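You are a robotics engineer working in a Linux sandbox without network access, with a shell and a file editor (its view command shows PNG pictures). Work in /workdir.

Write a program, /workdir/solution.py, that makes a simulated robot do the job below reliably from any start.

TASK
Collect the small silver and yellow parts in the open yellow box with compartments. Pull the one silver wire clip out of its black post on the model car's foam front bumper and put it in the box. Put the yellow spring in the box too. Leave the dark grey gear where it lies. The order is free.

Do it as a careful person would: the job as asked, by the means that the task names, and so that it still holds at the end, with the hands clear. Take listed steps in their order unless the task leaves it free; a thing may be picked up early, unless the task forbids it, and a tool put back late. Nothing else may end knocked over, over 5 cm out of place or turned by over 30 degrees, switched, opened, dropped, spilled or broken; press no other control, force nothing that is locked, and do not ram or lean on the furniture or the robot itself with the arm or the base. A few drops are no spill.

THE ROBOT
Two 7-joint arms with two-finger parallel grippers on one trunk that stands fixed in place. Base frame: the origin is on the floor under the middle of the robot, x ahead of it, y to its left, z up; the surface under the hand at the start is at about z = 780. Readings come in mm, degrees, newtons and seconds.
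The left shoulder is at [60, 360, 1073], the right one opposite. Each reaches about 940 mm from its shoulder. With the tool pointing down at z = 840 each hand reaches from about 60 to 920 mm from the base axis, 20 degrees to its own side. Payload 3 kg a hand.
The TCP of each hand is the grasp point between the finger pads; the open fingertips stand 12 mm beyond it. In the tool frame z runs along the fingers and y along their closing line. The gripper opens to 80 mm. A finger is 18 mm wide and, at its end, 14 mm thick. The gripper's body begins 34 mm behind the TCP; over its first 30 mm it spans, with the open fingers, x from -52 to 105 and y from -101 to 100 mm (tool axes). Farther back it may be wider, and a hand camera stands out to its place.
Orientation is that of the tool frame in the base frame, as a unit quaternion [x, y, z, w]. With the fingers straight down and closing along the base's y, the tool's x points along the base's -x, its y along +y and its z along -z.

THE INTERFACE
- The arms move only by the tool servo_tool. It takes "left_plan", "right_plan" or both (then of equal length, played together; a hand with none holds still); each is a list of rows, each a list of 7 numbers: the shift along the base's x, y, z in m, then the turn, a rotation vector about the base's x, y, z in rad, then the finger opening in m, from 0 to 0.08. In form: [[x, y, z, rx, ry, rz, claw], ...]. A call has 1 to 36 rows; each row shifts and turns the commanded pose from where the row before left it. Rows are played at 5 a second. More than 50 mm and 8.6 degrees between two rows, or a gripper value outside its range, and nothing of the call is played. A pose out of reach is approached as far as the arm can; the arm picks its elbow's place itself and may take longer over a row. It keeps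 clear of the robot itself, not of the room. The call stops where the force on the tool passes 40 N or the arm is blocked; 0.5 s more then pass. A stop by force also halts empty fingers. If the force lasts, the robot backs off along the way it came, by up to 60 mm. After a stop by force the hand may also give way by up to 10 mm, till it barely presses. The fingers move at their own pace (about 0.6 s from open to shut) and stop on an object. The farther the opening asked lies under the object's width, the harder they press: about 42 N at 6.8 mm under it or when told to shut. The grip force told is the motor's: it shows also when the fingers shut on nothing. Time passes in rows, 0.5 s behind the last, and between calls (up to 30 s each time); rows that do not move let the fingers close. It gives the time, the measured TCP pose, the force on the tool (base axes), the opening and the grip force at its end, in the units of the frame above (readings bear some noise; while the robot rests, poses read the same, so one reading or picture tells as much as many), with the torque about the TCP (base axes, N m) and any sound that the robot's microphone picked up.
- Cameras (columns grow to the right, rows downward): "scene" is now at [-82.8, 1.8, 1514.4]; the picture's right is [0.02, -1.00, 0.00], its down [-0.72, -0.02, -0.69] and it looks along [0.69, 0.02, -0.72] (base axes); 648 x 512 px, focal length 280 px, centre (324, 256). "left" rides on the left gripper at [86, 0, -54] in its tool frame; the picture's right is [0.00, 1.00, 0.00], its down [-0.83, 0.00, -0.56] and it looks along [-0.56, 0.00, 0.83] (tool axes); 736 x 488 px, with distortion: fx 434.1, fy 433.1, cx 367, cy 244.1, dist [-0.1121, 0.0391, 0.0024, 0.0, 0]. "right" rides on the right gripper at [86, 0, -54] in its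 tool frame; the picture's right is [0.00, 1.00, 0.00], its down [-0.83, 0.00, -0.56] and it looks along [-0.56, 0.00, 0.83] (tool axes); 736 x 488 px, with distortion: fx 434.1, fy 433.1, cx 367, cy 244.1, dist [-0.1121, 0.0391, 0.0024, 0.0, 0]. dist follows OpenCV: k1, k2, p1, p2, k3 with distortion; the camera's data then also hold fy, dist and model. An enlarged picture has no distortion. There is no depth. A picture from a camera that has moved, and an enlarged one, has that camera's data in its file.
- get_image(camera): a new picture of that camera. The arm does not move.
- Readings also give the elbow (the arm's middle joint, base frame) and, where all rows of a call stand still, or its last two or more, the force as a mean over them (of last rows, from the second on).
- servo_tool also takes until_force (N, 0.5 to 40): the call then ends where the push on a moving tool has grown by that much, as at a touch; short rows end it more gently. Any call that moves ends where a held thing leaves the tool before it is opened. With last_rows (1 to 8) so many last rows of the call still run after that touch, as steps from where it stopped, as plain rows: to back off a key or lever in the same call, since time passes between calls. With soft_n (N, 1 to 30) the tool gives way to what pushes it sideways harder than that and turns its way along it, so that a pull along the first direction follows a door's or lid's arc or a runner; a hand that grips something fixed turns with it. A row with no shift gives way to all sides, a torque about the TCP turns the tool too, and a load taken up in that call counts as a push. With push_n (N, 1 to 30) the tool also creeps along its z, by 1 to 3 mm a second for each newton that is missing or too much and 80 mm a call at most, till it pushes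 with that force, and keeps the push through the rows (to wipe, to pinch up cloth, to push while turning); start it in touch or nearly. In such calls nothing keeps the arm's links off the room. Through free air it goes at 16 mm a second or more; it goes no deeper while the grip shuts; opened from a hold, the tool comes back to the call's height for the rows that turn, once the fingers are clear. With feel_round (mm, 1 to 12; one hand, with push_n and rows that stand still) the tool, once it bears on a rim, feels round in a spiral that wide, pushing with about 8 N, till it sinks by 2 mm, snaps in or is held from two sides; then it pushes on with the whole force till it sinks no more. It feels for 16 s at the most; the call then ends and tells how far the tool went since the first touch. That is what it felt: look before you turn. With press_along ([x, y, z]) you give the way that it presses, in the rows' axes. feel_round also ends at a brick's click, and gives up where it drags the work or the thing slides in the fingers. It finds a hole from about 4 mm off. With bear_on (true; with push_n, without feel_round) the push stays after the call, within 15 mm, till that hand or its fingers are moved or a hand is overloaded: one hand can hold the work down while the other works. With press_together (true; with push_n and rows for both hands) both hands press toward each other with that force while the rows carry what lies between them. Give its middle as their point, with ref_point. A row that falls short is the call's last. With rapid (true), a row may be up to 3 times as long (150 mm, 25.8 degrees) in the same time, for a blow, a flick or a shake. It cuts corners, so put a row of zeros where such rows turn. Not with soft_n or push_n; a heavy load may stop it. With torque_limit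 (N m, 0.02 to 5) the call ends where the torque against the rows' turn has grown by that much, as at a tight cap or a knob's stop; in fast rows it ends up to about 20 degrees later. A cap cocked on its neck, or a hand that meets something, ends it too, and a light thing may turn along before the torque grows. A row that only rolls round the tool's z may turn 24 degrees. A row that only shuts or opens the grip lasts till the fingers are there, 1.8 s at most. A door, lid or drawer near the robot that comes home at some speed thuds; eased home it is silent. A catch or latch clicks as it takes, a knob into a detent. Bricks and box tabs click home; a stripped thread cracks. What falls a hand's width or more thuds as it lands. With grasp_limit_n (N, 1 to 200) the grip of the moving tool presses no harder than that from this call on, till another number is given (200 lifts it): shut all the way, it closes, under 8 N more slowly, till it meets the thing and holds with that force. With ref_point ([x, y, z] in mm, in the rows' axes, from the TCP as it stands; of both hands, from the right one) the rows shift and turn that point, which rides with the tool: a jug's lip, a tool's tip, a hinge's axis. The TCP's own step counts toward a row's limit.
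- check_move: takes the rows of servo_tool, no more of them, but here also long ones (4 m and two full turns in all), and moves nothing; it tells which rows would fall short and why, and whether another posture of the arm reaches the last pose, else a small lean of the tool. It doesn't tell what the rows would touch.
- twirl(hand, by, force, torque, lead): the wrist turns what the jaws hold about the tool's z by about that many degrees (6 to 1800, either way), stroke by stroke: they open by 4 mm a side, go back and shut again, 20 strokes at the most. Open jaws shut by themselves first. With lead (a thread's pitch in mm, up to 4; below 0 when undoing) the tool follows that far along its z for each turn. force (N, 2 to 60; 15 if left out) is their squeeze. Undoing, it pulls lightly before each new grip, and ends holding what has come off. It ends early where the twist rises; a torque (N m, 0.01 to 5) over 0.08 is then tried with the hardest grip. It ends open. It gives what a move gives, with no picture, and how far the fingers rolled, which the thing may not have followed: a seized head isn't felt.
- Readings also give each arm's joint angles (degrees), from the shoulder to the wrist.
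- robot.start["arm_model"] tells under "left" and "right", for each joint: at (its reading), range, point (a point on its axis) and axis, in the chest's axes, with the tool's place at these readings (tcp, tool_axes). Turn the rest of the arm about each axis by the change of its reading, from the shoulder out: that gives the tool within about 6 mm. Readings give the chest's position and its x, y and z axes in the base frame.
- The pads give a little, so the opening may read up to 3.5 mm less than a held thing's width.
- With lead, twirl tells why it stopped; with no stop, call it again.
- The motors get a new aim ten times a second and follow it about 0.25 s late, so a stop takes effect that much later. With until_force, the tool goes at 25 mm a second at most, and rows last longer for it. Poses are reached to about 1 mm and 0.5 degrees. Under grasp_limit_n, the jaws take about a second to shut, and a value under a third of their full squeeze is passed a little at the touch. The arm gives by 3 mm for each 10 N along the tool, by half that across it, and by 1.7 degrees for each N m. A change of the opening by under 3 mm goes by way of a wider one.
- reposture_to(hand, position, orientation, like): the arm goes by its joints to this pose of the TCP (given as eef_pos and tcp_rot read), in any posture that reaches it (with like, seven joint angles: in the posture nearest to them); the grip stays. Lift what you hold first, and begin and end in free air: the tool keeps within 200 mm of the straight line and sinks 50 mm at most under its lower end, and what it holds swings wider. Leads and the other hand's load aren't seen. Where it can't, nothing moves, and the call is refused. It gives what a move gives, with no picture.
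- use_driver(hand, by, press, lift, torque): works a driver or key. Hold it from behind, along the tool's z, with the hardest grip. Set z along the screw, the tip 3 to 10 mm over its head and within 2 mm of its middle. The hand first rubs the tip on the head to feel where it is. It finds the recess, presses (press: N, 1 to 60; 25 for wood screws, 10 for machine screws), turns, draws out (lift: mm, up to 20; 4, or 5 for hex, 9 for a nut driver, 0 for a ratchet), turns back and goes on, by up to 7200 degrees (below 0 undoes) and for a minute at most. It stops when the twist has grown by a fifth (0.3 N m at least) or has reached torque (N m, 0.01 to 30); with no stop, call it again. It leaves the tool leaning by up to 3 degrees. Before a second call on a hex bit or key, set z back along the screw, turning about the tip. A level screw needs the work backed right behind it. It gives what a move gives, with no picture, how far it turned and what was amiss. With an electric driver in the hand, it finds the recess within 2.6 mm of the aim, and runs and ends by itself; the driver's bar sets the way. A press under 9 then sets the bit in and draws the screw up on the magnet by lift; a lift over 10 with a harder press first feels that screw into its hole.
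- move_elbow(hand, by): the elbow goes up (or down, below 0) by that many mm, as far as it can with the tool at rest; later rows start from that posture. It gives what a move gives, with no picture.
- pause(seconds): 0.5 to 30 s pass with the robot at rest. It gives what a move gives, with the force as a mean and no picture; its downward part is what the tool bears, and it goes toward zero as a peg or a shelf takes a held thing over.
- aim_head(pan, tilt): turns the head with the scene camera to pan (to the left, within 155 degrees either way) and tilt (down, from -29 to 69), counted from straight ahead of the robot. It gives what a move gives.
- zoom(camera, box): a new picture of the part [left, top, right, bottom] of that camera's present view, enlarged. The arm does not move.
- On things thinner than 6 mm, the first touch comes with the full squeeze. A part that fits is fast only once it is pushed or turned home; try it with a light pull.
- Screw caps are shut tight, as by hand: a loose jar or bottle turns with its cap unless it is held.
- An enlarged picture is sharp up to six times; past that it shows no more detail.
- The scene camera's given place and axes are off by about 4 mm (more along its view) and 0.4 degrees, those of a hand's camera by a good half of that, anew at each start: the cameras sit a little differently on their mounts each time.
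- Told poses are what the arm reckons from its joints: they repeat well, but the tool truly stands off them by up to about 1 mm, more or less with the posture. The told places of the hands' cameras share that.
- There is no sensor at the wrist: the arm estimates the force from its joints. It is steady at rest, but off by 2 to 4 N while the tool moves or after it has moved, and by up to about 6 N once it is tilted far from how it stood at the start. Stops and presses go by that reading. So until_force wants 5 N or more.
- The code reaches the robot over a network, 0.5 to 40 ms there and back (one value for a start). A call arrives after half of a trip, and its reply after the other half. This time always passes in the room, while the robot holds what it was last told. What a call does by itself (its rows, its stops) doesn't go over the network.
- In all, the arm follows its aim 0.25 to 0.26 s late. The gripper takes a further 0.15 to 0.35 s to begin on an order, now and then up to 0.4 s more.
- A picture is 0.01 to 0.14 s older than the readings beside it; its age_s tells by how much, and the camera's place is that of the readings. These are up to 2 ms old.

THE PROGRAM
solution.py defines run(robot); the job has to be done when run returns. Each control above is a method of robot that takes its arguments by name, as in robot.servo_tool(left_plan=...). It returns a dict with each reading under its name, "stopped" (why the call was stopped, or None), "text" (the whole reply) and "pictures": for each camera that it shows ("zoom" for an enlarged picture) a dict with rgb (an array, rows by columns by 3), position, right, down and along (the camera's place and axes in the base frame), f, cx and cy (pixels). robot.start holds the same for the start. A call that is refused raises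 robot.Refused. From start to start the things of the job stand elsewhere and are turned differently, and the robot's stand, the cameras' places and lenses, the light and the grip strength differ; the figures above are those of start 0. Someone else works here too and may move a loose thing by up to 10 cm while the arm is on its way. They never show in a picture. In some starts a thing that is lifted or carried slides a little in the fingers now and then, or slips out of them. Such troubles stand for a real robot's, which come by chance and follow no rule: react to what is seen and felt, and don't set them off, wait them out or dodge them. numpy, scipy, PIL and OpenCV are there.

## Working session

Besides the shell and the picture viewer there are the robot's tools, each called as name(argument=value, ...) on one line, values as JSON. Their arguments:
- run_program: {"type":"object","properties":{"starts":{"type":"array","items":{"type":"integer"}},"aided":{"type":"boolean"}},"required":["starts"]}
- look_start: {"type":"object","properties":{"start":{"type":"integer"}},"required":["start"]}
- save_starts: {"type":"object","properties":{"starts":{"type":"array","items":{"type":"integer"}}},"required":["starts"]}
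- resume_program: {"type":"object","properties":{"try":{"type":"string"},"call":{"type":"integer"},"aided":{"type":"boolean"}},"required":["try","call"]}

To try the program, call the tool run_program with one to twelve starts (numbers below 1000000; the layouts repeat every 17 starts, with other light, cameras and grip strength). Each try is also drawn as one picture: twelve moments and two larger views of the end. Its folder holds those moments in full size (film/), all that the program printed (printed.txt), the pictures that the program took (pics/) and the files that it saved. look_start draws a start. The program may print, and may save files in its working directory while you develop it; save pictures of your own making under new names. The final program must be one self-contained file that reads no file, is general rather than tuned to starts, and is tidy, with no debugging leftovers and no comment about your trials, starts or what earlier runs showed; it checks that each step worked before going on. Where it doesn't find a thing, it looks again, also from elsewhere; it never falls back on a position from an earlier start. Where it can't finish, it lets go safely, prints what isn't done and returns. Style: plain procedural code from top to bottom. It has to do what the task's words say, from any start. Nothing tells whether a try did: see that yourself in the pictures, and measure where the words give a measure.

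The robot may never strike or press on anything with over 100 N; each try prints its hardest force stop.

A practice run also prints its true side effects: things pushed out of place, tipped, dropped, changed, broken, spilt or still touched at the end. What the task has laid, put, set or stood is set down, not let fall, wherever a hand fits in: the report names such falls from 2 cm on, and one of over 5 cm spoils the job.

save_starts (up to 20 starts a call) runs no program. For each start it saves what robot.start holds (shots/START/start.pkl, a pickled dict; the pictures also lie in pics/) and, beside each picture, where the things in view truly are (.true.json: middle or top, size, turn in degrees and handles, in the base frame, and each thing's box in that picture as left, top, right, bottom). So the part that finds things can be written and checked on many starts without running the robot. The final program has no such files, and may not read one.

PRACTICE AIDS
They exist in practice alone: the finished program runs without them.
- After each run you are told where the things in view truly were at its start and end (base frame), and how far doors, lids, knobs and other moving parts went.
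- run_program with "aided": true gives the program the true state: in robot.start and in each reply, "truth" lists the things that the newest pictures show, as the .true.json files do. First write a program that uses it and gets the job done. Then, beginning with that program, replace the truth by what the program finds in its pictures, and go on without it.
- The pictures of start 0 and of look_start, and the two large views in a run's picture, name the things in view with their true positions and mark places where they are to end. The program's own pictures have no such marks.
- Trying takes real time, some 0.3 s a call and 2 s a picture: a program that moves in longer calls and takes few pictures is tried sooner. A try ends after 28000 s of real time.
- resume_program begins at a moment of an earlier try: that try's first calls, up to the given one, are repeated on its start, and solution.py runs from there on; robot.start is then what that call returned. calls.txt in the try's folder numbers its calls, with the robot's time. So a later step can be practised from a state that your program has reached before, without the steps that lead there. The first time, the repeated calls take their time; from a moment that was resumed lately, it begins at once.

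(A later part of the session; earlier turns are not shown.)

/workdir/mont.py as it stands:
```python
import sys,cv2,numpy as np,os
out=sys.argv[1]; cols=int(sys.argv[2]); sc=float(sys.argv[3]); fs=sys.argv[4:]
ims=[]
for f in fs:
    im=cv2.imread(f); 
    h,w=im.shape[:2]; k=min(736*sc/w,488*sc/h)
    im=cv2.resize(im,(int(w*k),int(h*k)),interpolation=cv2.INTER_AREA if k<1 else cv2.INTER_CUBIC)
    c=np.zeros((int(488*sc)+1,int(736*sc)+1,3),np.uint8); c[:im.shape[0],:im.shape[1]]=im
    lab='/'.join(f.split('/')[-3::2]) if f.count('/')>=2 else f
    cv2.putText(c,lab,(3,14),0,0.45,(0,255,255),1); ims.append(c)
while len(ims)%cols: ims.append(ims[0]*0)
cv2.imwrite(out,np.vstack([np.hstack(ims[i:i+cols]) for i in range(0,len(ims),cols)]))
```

View /workdir/v/a.png

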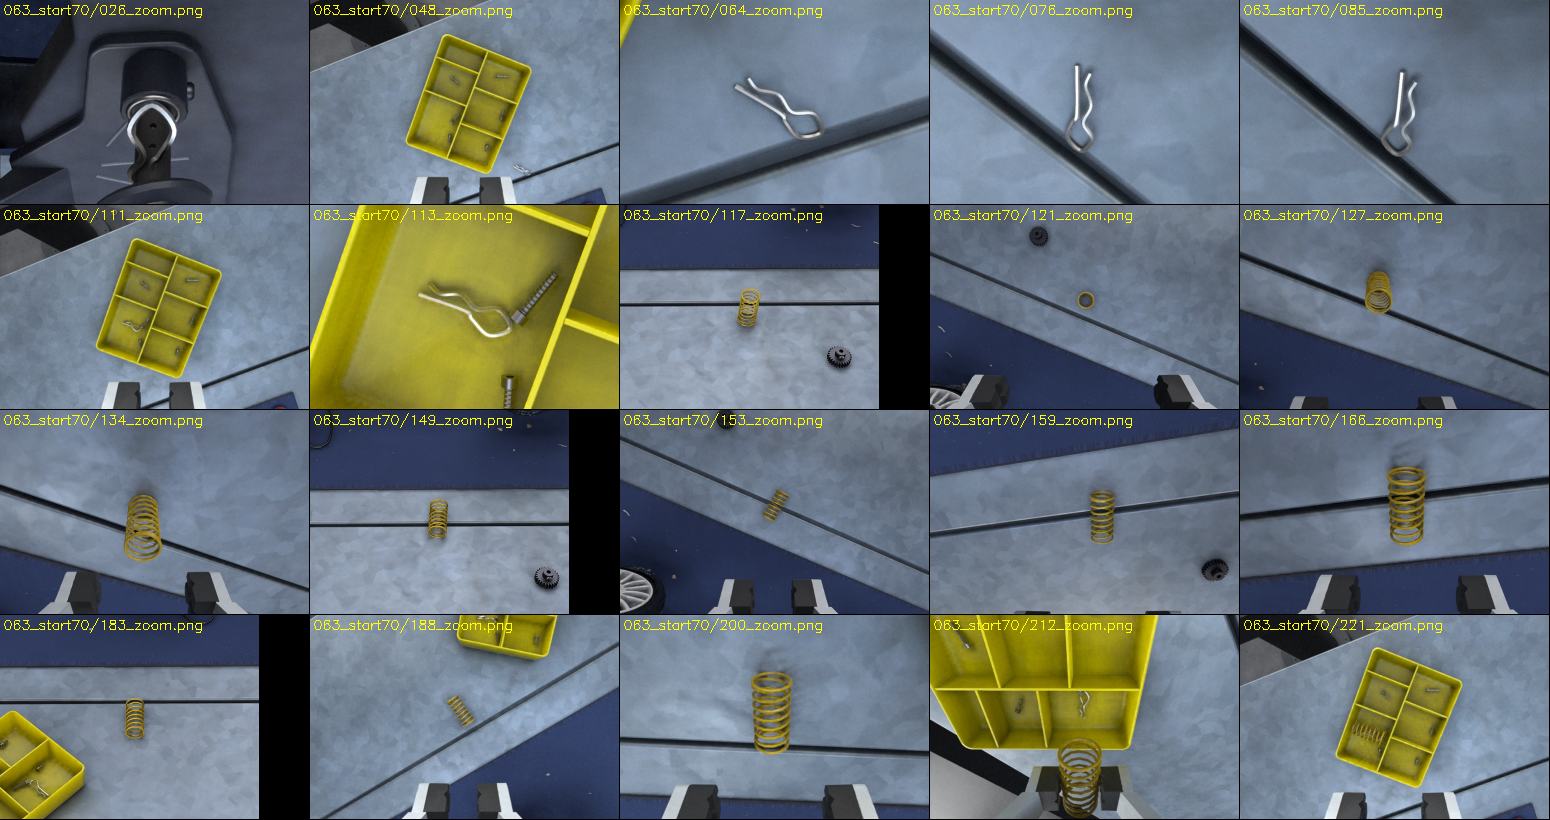

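```bash
cd /workdir && for s in 65 66 67 68 73 75 76; do echo "== $s"; ls runs/063_start$s/pics | grep png | sed 's/_zoom.png//' | tr '\n' ' '; echo;  awk 'NR>=24 && NR<=52{printf "%s:%s(%s) ",$1,substr($4,1,5),$2}' runs/063_start$s/calls.txt; echo; done; echo; awk 'NR>=24 && NR<=52{printf "%s:%s(%s) ",$1,substr($4,1,5),$2}' runs/063_start71/calls.txt
```

```text
== 65
000_left.png 000_right.png 000_scene.png 005_scene.png 006 007 012 015 020 024 027 045 047 051 054 056 060 063 068 090 092 096 102 104 111 113 124 129 138 141 143 144 149 154 161 173 182 
24:servo(28.6) 25:servo(30.5) 26:servo(32.8) 27:servo(34.3) 28:servo(35.8) 29:servo(37.3) 30:servo(38.8) 31:servo(40.7) 32:servo(42.2) 33:servo(44.1) 34:check(44.1) 35:servo(46.6) 36:pause(47.6) 37:zoom(47.6) 38:pause(49.9) 39:zoom(49.9) 40:check(50.0) 41:servo(50.9) 42:pause(51.9) 43:zoom(51.9) 44:pause(54.1) 45:zoom(54.1) 46:pause(55.2) 47:zoom(55.2) 48:check(55.2) 49:servo(57.5) 50:pause(58.5) 51:zoom(58.5) 52:pause(60.6) 
== 66
000_left.png 000_right.png 000_scene.png 005_scene.png 006 007 012 015 020 024 027 049 053 056 060 062 067 071 076 081 083 088 108 110 114 120 122 129 131 142 147 156 158 163 165 186 195 198 200 201 205 211 217 233 234 238 243 250 262 270 
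24:servo(28.9) 25:servo(30.8) 26:servo(33.5) 27:servo(35.0) 28:servo(36.5) 29:servo(38.0) 30:servo(39.5) 31:servo(41.8) 32:servo(43.5) 33:check(43.7) 34:servo(45.8) 35:servo(47.3) 36:servo(49.2) 37:check(49.2) 38:servo(51.4) 39:pause(52.4) 40:zoom(52.4) 41:check(53.5) 42:servo(54.5) 43:pause(55.5) 44:zoom(55.5) 45:pause(57.6) 46:zoom(57.6) 47:check(57.7) 48:servo(59.2) 49:pause(60.2) 50:zoom(60.2) 51:pause(62.1) 52:zoom(62.1) 
== 67
000_left.png 000_right.png 000_scene.png 005_scene.png 006 007 012 018 023 026 029 048 051 055 057 060 064 067 071 077 079 086 088 099 105 115 117 120 121 125 131 137 150 159 
24:zoom(34.1) 25:servo(36.1) 26:servo(38.0) 27:servo(40.7) 28:servo(42.0) 29:servo(43.5) 30:servo(45.1) 31:servo(46.6) 32:servo(48.9) 33:servo(50.9) 34:servo(52.4) 35:servo(54.1) 36:check(54.1) 37:servo(57.4) 38:pause(58.4) 39:zoom(58.5) 40:pause(60.5) 41:zoom(60.6) 42:check(60.6) 43:servo(61.6) 44:pause(62.6) 45:zoom(62.6) 46:pause(64.8) 47:zoom(64.8) 48:pause(65.9) 49:zoom(65.9) 50:check(66.0) 51:servo(68.7) 52:pause(69.7) 
== 68
000_left.png 000_right.png 000_scene.png 005_scene.png 006 007 012 016 020 024 027 046 049 051 055 058 060 062 067 069 074 080 082 089 091 102 107 117 119 122 123 127 133 140 152 161 
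24:servo(31.6) 25:servo(33.5) 26:servo(36.5) 27:servo(38.0) 28:servo(39.5) 29:servo(41.0) 30:servo(42.6) 31:servo(44.9) 32:servo(46.6) 33:servo(48.1) 34:servo(50.0) 35:check(50.1) 36:servo(53.2) 37:pause(54.2) 38:zoom(54.3) 39:pause(56.5) 40:zoom(56.5) 41:pause(57.6) 42:zoom(57.7) 43:check(57.8) 44:servo(58.7) 45:pause(59.7) 46:zoom(59.8) 47:pause(61.9) 48:zoom(62.0) 49:pause(63.1) 50:zoom(63.1) 51:pause(64.2) 52:zoom(64.2) 
== 73
000_left.png 000_right.png 000_scene.png 005_scene.png 006 007 012 018 023 026 029 051 053 058 060 064 067 071 077 079 086 088 100 104 114 116 119 120 124 130 137 149 158 
24:zoom(34.9) 25:servo(37.1) 26:servo(39.2) 27:servo(41.9) 28:servo(43.2) 29:servo(44.7) 30:servo(46.3) 31:servo(47.8) 32:servo(50.1) 33:servo(51.8) 34:check(52.0) 35:servo(55.3) 36:servo(56.8) 37:servo(58.7) 38:check(58.7) 39:servo(60.6) 40:pause(61.7) 41:zoom(61.7) 42:pause(63.9) 43:zoom(63.9) 44:check(64.0) 45:servo(64.9) 46:pause(65.9) 47:zoom(66.0) 48:pause(68.1) 49:zoom(68.1) 50:check(68.2) 51:servo(69.7) 52:pause(70.7) 
== 75
000_left.png 000_right.png 000_scene.png 005_scene.png 006 007 012 016 021 024 027 044 054 056 059 060 065 071 077 095 096 100 106 113 126 135 
24:servo(30.9) 25:servo(32.9) 26:servo(35.6) 27:servo(37.1) 28:servo(38.7) 29:servo(40.2) 30:servo(41.7) 31:servo(44.1) 32:servo(45.8) 33:check(46.2) 34:servo(50.9) 35:pause(52.0) 36:zoom(52.0) 37:servo(53.2) 38:servo(55.5) 39:servo(57.4) 40:servo(59.4) 41:check(59.4) 42:servo(62.9) 43:pause(64.0) 44:zoom(64.0) 45:pause(66.2) 46:zoom(66.2) 47:servo(70.4) 48:zoom(70.5) 49:zoom(70.8) 50:check(70.9) 51:servo(74.7) 52:pause(75.7) 
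== 76
000_left.png 000_right.png 000_scene.png 005_scene.png 006 007 012 015 020 024 027 046 048 050 053 057 059 062 067 070 075 081 083 090 092 103 108 117 120 122 123 128 133 140 153 162 
24:servo(30.7) 25:servo(32.6) 26:servo(35.4) 27:servo(36.7) 28:servo(38.2) 29:servo(39.7) 30:servo(41.2) 31:servo(42.7) 32:servo(44.2) 33:servo(46.1) 34:check(46.1) 35:servo(47.3) 36:servo(50.4) 37:pause(51.4) 38:zoom(51.4) 39:pause(53.6) 40:zoom(53.6) 41:pause(54.7) 42:zoom(54.7) 43:pause(55.8) 44:zoom(55.8) 45:check(55.9) 46:servo(56.8) 47:pause(57.8) 48:zoom(57.8) 49:pause(60.0) 50:zoom(60.0) 51:pause(61.1) 52:zoom(61.1) 

24:zoom(34.4) 25:servo(36.7) 26:servo(38.7) 27:servo(41.4) 28:servo(43.0) 29:servo(44.5) 30:servo(46.1) 31:servo(47.6) 32:servo(50.0) 33:servo(51.7) 34:check(52.0) 35:servo(58.4) 36:pause(59.4) 37:zoom(59.4) 38:servo(60.6) 39:servo(63.0) 40:servo(64.9) 41:servo(66.9) 42:check(66.9) 43:servo(71.5) 44:pause(72.5) 45:zoom(72.5) 46:pause(74.8) 47:zoom(74.8) 48:servo(80.2) 49:zoom(80.2) 50:zoom(80.6) 51:check(80.8) 52:servo(84.7) 
```

```bash
cd /workdir && f(){ s=$1; shift; for n in "$@"; do echo runs/063_start$s/pics/${n}_zoom.png; done; }; python3 mont.py v/a.png 6 0.36 $(f 65 054 060 096 111 141 182) $(f 66 060 071 120 156 198 270) $(f 66 200 211 217 234 250 262) $(f 67 055 064 086 117 137 159) $(f 68 058 069 089 119 140 161) $(f 73 058 067 086 116 137 158) $(f 75 056 060 077 096 113 135) $(f 76 057 070 090 120 140 162)
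```

```text
(no output)
```

View /workdir/v/a.png

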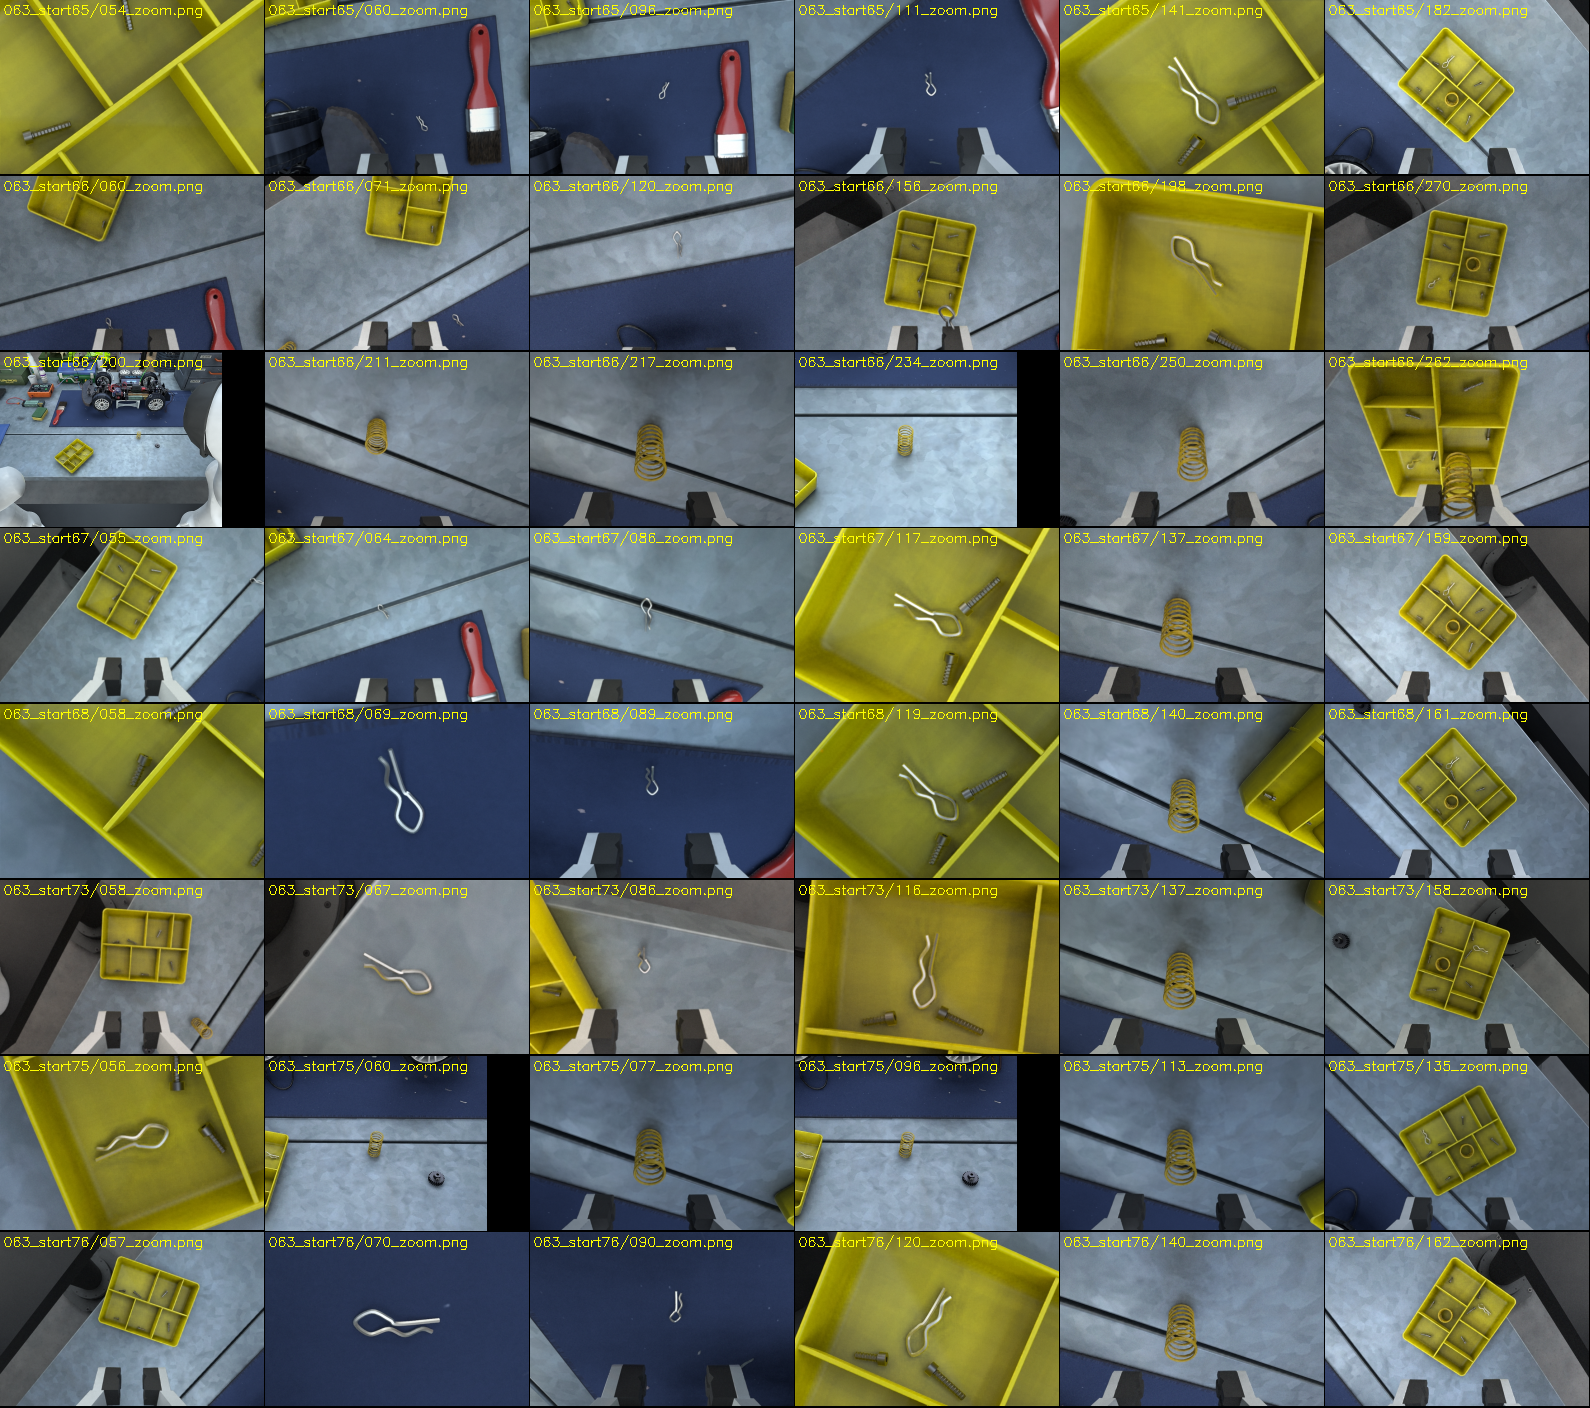

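```bash
cd /workdir && awk 'NR>=68{printf "%s:%s(%s) ",$1,substr($4,1,5),$2}' runs/063_start66/calls.txt; echo; echo; awk 'NR>=47 && NR<=90{printf "%s:%s(%s) ",$1,substr($4,1,5),$2}' runs/063_start75/calls.txt; echo; echo; awk 'NR>=52 && NR<=118{printf "%s:%s(%s) ",$1,substr($4,1,5),$2}' runs/063_start65/calls.txt; f(){ s=$1; shift; for n in "$@"; do echo runs/063_start$s/pics/${n}_zoom.png; done; }; python3 mont.py v/a.png 5 0.42 $(f 66 081 083 088 108 110 114 122 129 131 142 147 156 158 163 165 186 195 198 201 233)
```

```text
68:zoom(76.3) 69:pause(78.2) 70:zoom(78.2) 71:check(78.3) 72:servo(79.8) 73:pause(80.8) 74:zoom(80.8) 75:check(81.0) 76:servo(82.9) 77:servo(84.7) 78:servo(86.2) 79:servo(89.1) 80:servo(91.0) 81:servo(95.1) 82:servo(95.8) 83:servo(99.7) 84:servo(100.6) 85:servo(102.3) 86:servo(104.6) 87:check(104.6) 88:servo(106.3) 89:pause(107.3) 90:zoom(107.3) 91:pause(109.2) 92:zoom(109.2) 93:check(109.3) 94:servo(110.2) 95:pause(111.2) 96:zoom(111.2) 97:check(111.4) 98:servo(113.3) 99:servo(115.2) 100:pause(116.2) 101:zoom(116.2) 102:pause(117.6) 103:zoom(117.6) 104:check(117.8) 105:servo(119.3) 106:servo(120.2) 107:servo(120.9) 108:pause(121.9) 109:zoom(121.9) 110:pause(123.0) 111:zoom(123.0) 112:check(123.2) 113:servo(125.1) 114:servo(126.5) 115:servo(129.4) 116:servo(131.7) 117:servo(134.8) 118:servo(136.7) 119:pause(137.7) 120:zoom(137.7) 121:check(138.0) 122:servo(143.3) 123:pause(144.3) 124:zoom(144.3) 125:servo(145.6) 126:servo(148.1) 127:servo(150.0) 128:servo(152.2) 129:check(152.2) 130:servo(156.9) 131:pause(157.9) 132:zoom(157.9) 133:pause(159.9) 134:zoom(159.9) 135:check(160.0) 136:servo(160.9) 137:pause(161.9) 138:zoom(161.9) 139:pause(164.0) 140:zoom(164.0) 141:servo(166.3) 142:servo(168.2) 143:servo(172.3) 144:servo(176.5) 145:servo(179.0) 146:servo(180.9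) 147:servo(184.5) 148:servo(186.0) 149:servo(187.9) 150:servo(189.6) 151:servo(191.5) 152:servo(197.0) 153:servo(197.9) 154:servo(202.2) 155:check(202.3) 156:servo(206.0) 157:pause(207.0) 158:zoom(207.0) 159:servo(208.0) 160:servo(210.3) 161:servo(212.2) 162:servo(213.9) 163:check(213.9) 164:servo(215.8) 165:pause(216.8) 166:zoom(216.8) 167:pause(219.1) 168:zoom(219.1) 169:servo(225.1) 170:zoom(225.1) 171:zoom(225.3) 172:check(225.5) 173:servo(229.2) 174:pause(230.2) 175:zoom(230.2) 176:check(230.3) 177:servo(232.4) 178:servo(234.1) 179:pause(235.1) 180:zoom(235.1) 181:check(235.3) 182:servo(236.8) 183:servo(237.7) 184:servo(238.4) 185:pause(239.4) 186:zoom(239.4) 187:check(239.6) 188:servo(241.3) 189:servo(242.2) 190:servo(243.5) 191:servo(244.8) 192:servo(247.5) 193:servo(248.8) 194:check(248.9) 195:servo(251.9) 196:servo(253.4) 197:servo(255.3) 198:servo(256.6) 199:servo(261.7) 200:zoom(261.7) 201:zoom(261.9) 202:check(262.1) 203:servo(267.0) 204:pause(268.0) 205:zoom(268.0) 206:check(268.1) 207:servo(270.2) 208:servo(271.9) 209:pause(272.9) 210:zoom(272.9) 211:check(273.1) 212:servo(274.6) 213:servo(275.5) 214:servo(276.2) 215:pause(277.2) 216:zoom(277.2) 217:check(277.4) 218:servo(279.3) 219:servo(280.2) 220:servo(281.5) 221:servo(283.0) 222:servo(285.5) 223:servo(286.8) 224:check(286.9) 225:servo(289.8) 226:pause(290.8) 227:zoom(290.8) 228:servo(291.5) 229:servo(294.0) 230:servo(295.9) 231:servo(297.4) 232:check(297.4) 233:servo(299.3) 234:pause(300.3) 235:zoom(300.3) 236:servo(303.9) 

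47:servo(70.4) 48:zoom(70.5) 49:zoom(70.8) 50:check(70.9) 51:servo(74.7) 52:pause(75.7) 53:zoom(75.7) 54:check(75.9) 55:servo(78.0) 56:servo(79.8) 57:pause(80.8) 58:zoom(80.8) 59:check(81.0) 60:servo(82.5) 61:servo(83.5) 62:servo(84.2) 63:pause(85.2) 64:zoom(85.3) 65:check(85.5) 66:servo(87.4) 67:servo(88.3) 68:servo(89.7) 69:servo(91.2) 70:servo(93.9) 71:servo(95.3) 72:check(95.4) 73:servo(97.2) 74:servo(98.7) 75:servo(100.7) 76:servo(102.0) 77:servo(106.1) 78:zoom(106.2) 79:zoom(106.5) 80:check(106.6) 81:servo(110.3) 82:pause(111.4) 83:zoom(111.4) 84:check(111.5) 85:servo(113.5) 86:servo(115.2) 87:pause(116.2) 88:zoom(116.3) 89:check(116.5) 90:servo(118.0) 

52:pause(60.6) 53:zoom(60.6) 54:check(60.7) 55:check(60.7) 56:servo(61.8) 57:pause(62.8) 58:zoom(62.8) 59:check(63.0) 60:servo(64.9) 61:servo(67.4) 62:servo(68.9) 63:servo(71.8) 64:servo(73.8) 65:servo(78.5) 66:servo(79.2) 67:servo(83.1) 68:servo(83.8) 69:servo(85.5) 70:servo(87.6) 71:check(87.6) 72:check(87.6) 73:servo(90.1) 74:pause(91.1) 75:zoom(91.1) 76:pause(93.1) 77:zoom(93.1) 78:check(93.1) 79:servo(94.2) 80:pause(95.2) 81:zoom(95.2) 82:check(95.4) 83:servo(97.1) 84:servo(99.2) 85:pause(100.2) 86:zoom(100.2) 87:pause(101.6) 88:zoom(101.6) 89:check(101.7) 90:servo(103.2) 91:servo(104.1) 92:servo(104.8) 93:pause(105.8) 94:zoom(105.8) 95:pause(107.0) 96:zoom(107.0) 97:check(107.1) 98:servo(109.3) 99:servo(110.8) 100:servo(113.7) 101:servo(115.5) 102:servo(118.2) 103:servo(119.9) 104:pause(120.9) 105:zoom(120.9) 106:check(121.2) 107:servo(124.5) 108:pause(125.5) 109:zoom(125.5) 110:servo(126.8) 111:servo(129.2) 112:servo(131.1) 113:servo(133.2) 114:check(133.2) 115:servo(135.8) 116:pause(136.8) 117:zoom(136.8) 118:pause(138.9) 
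```

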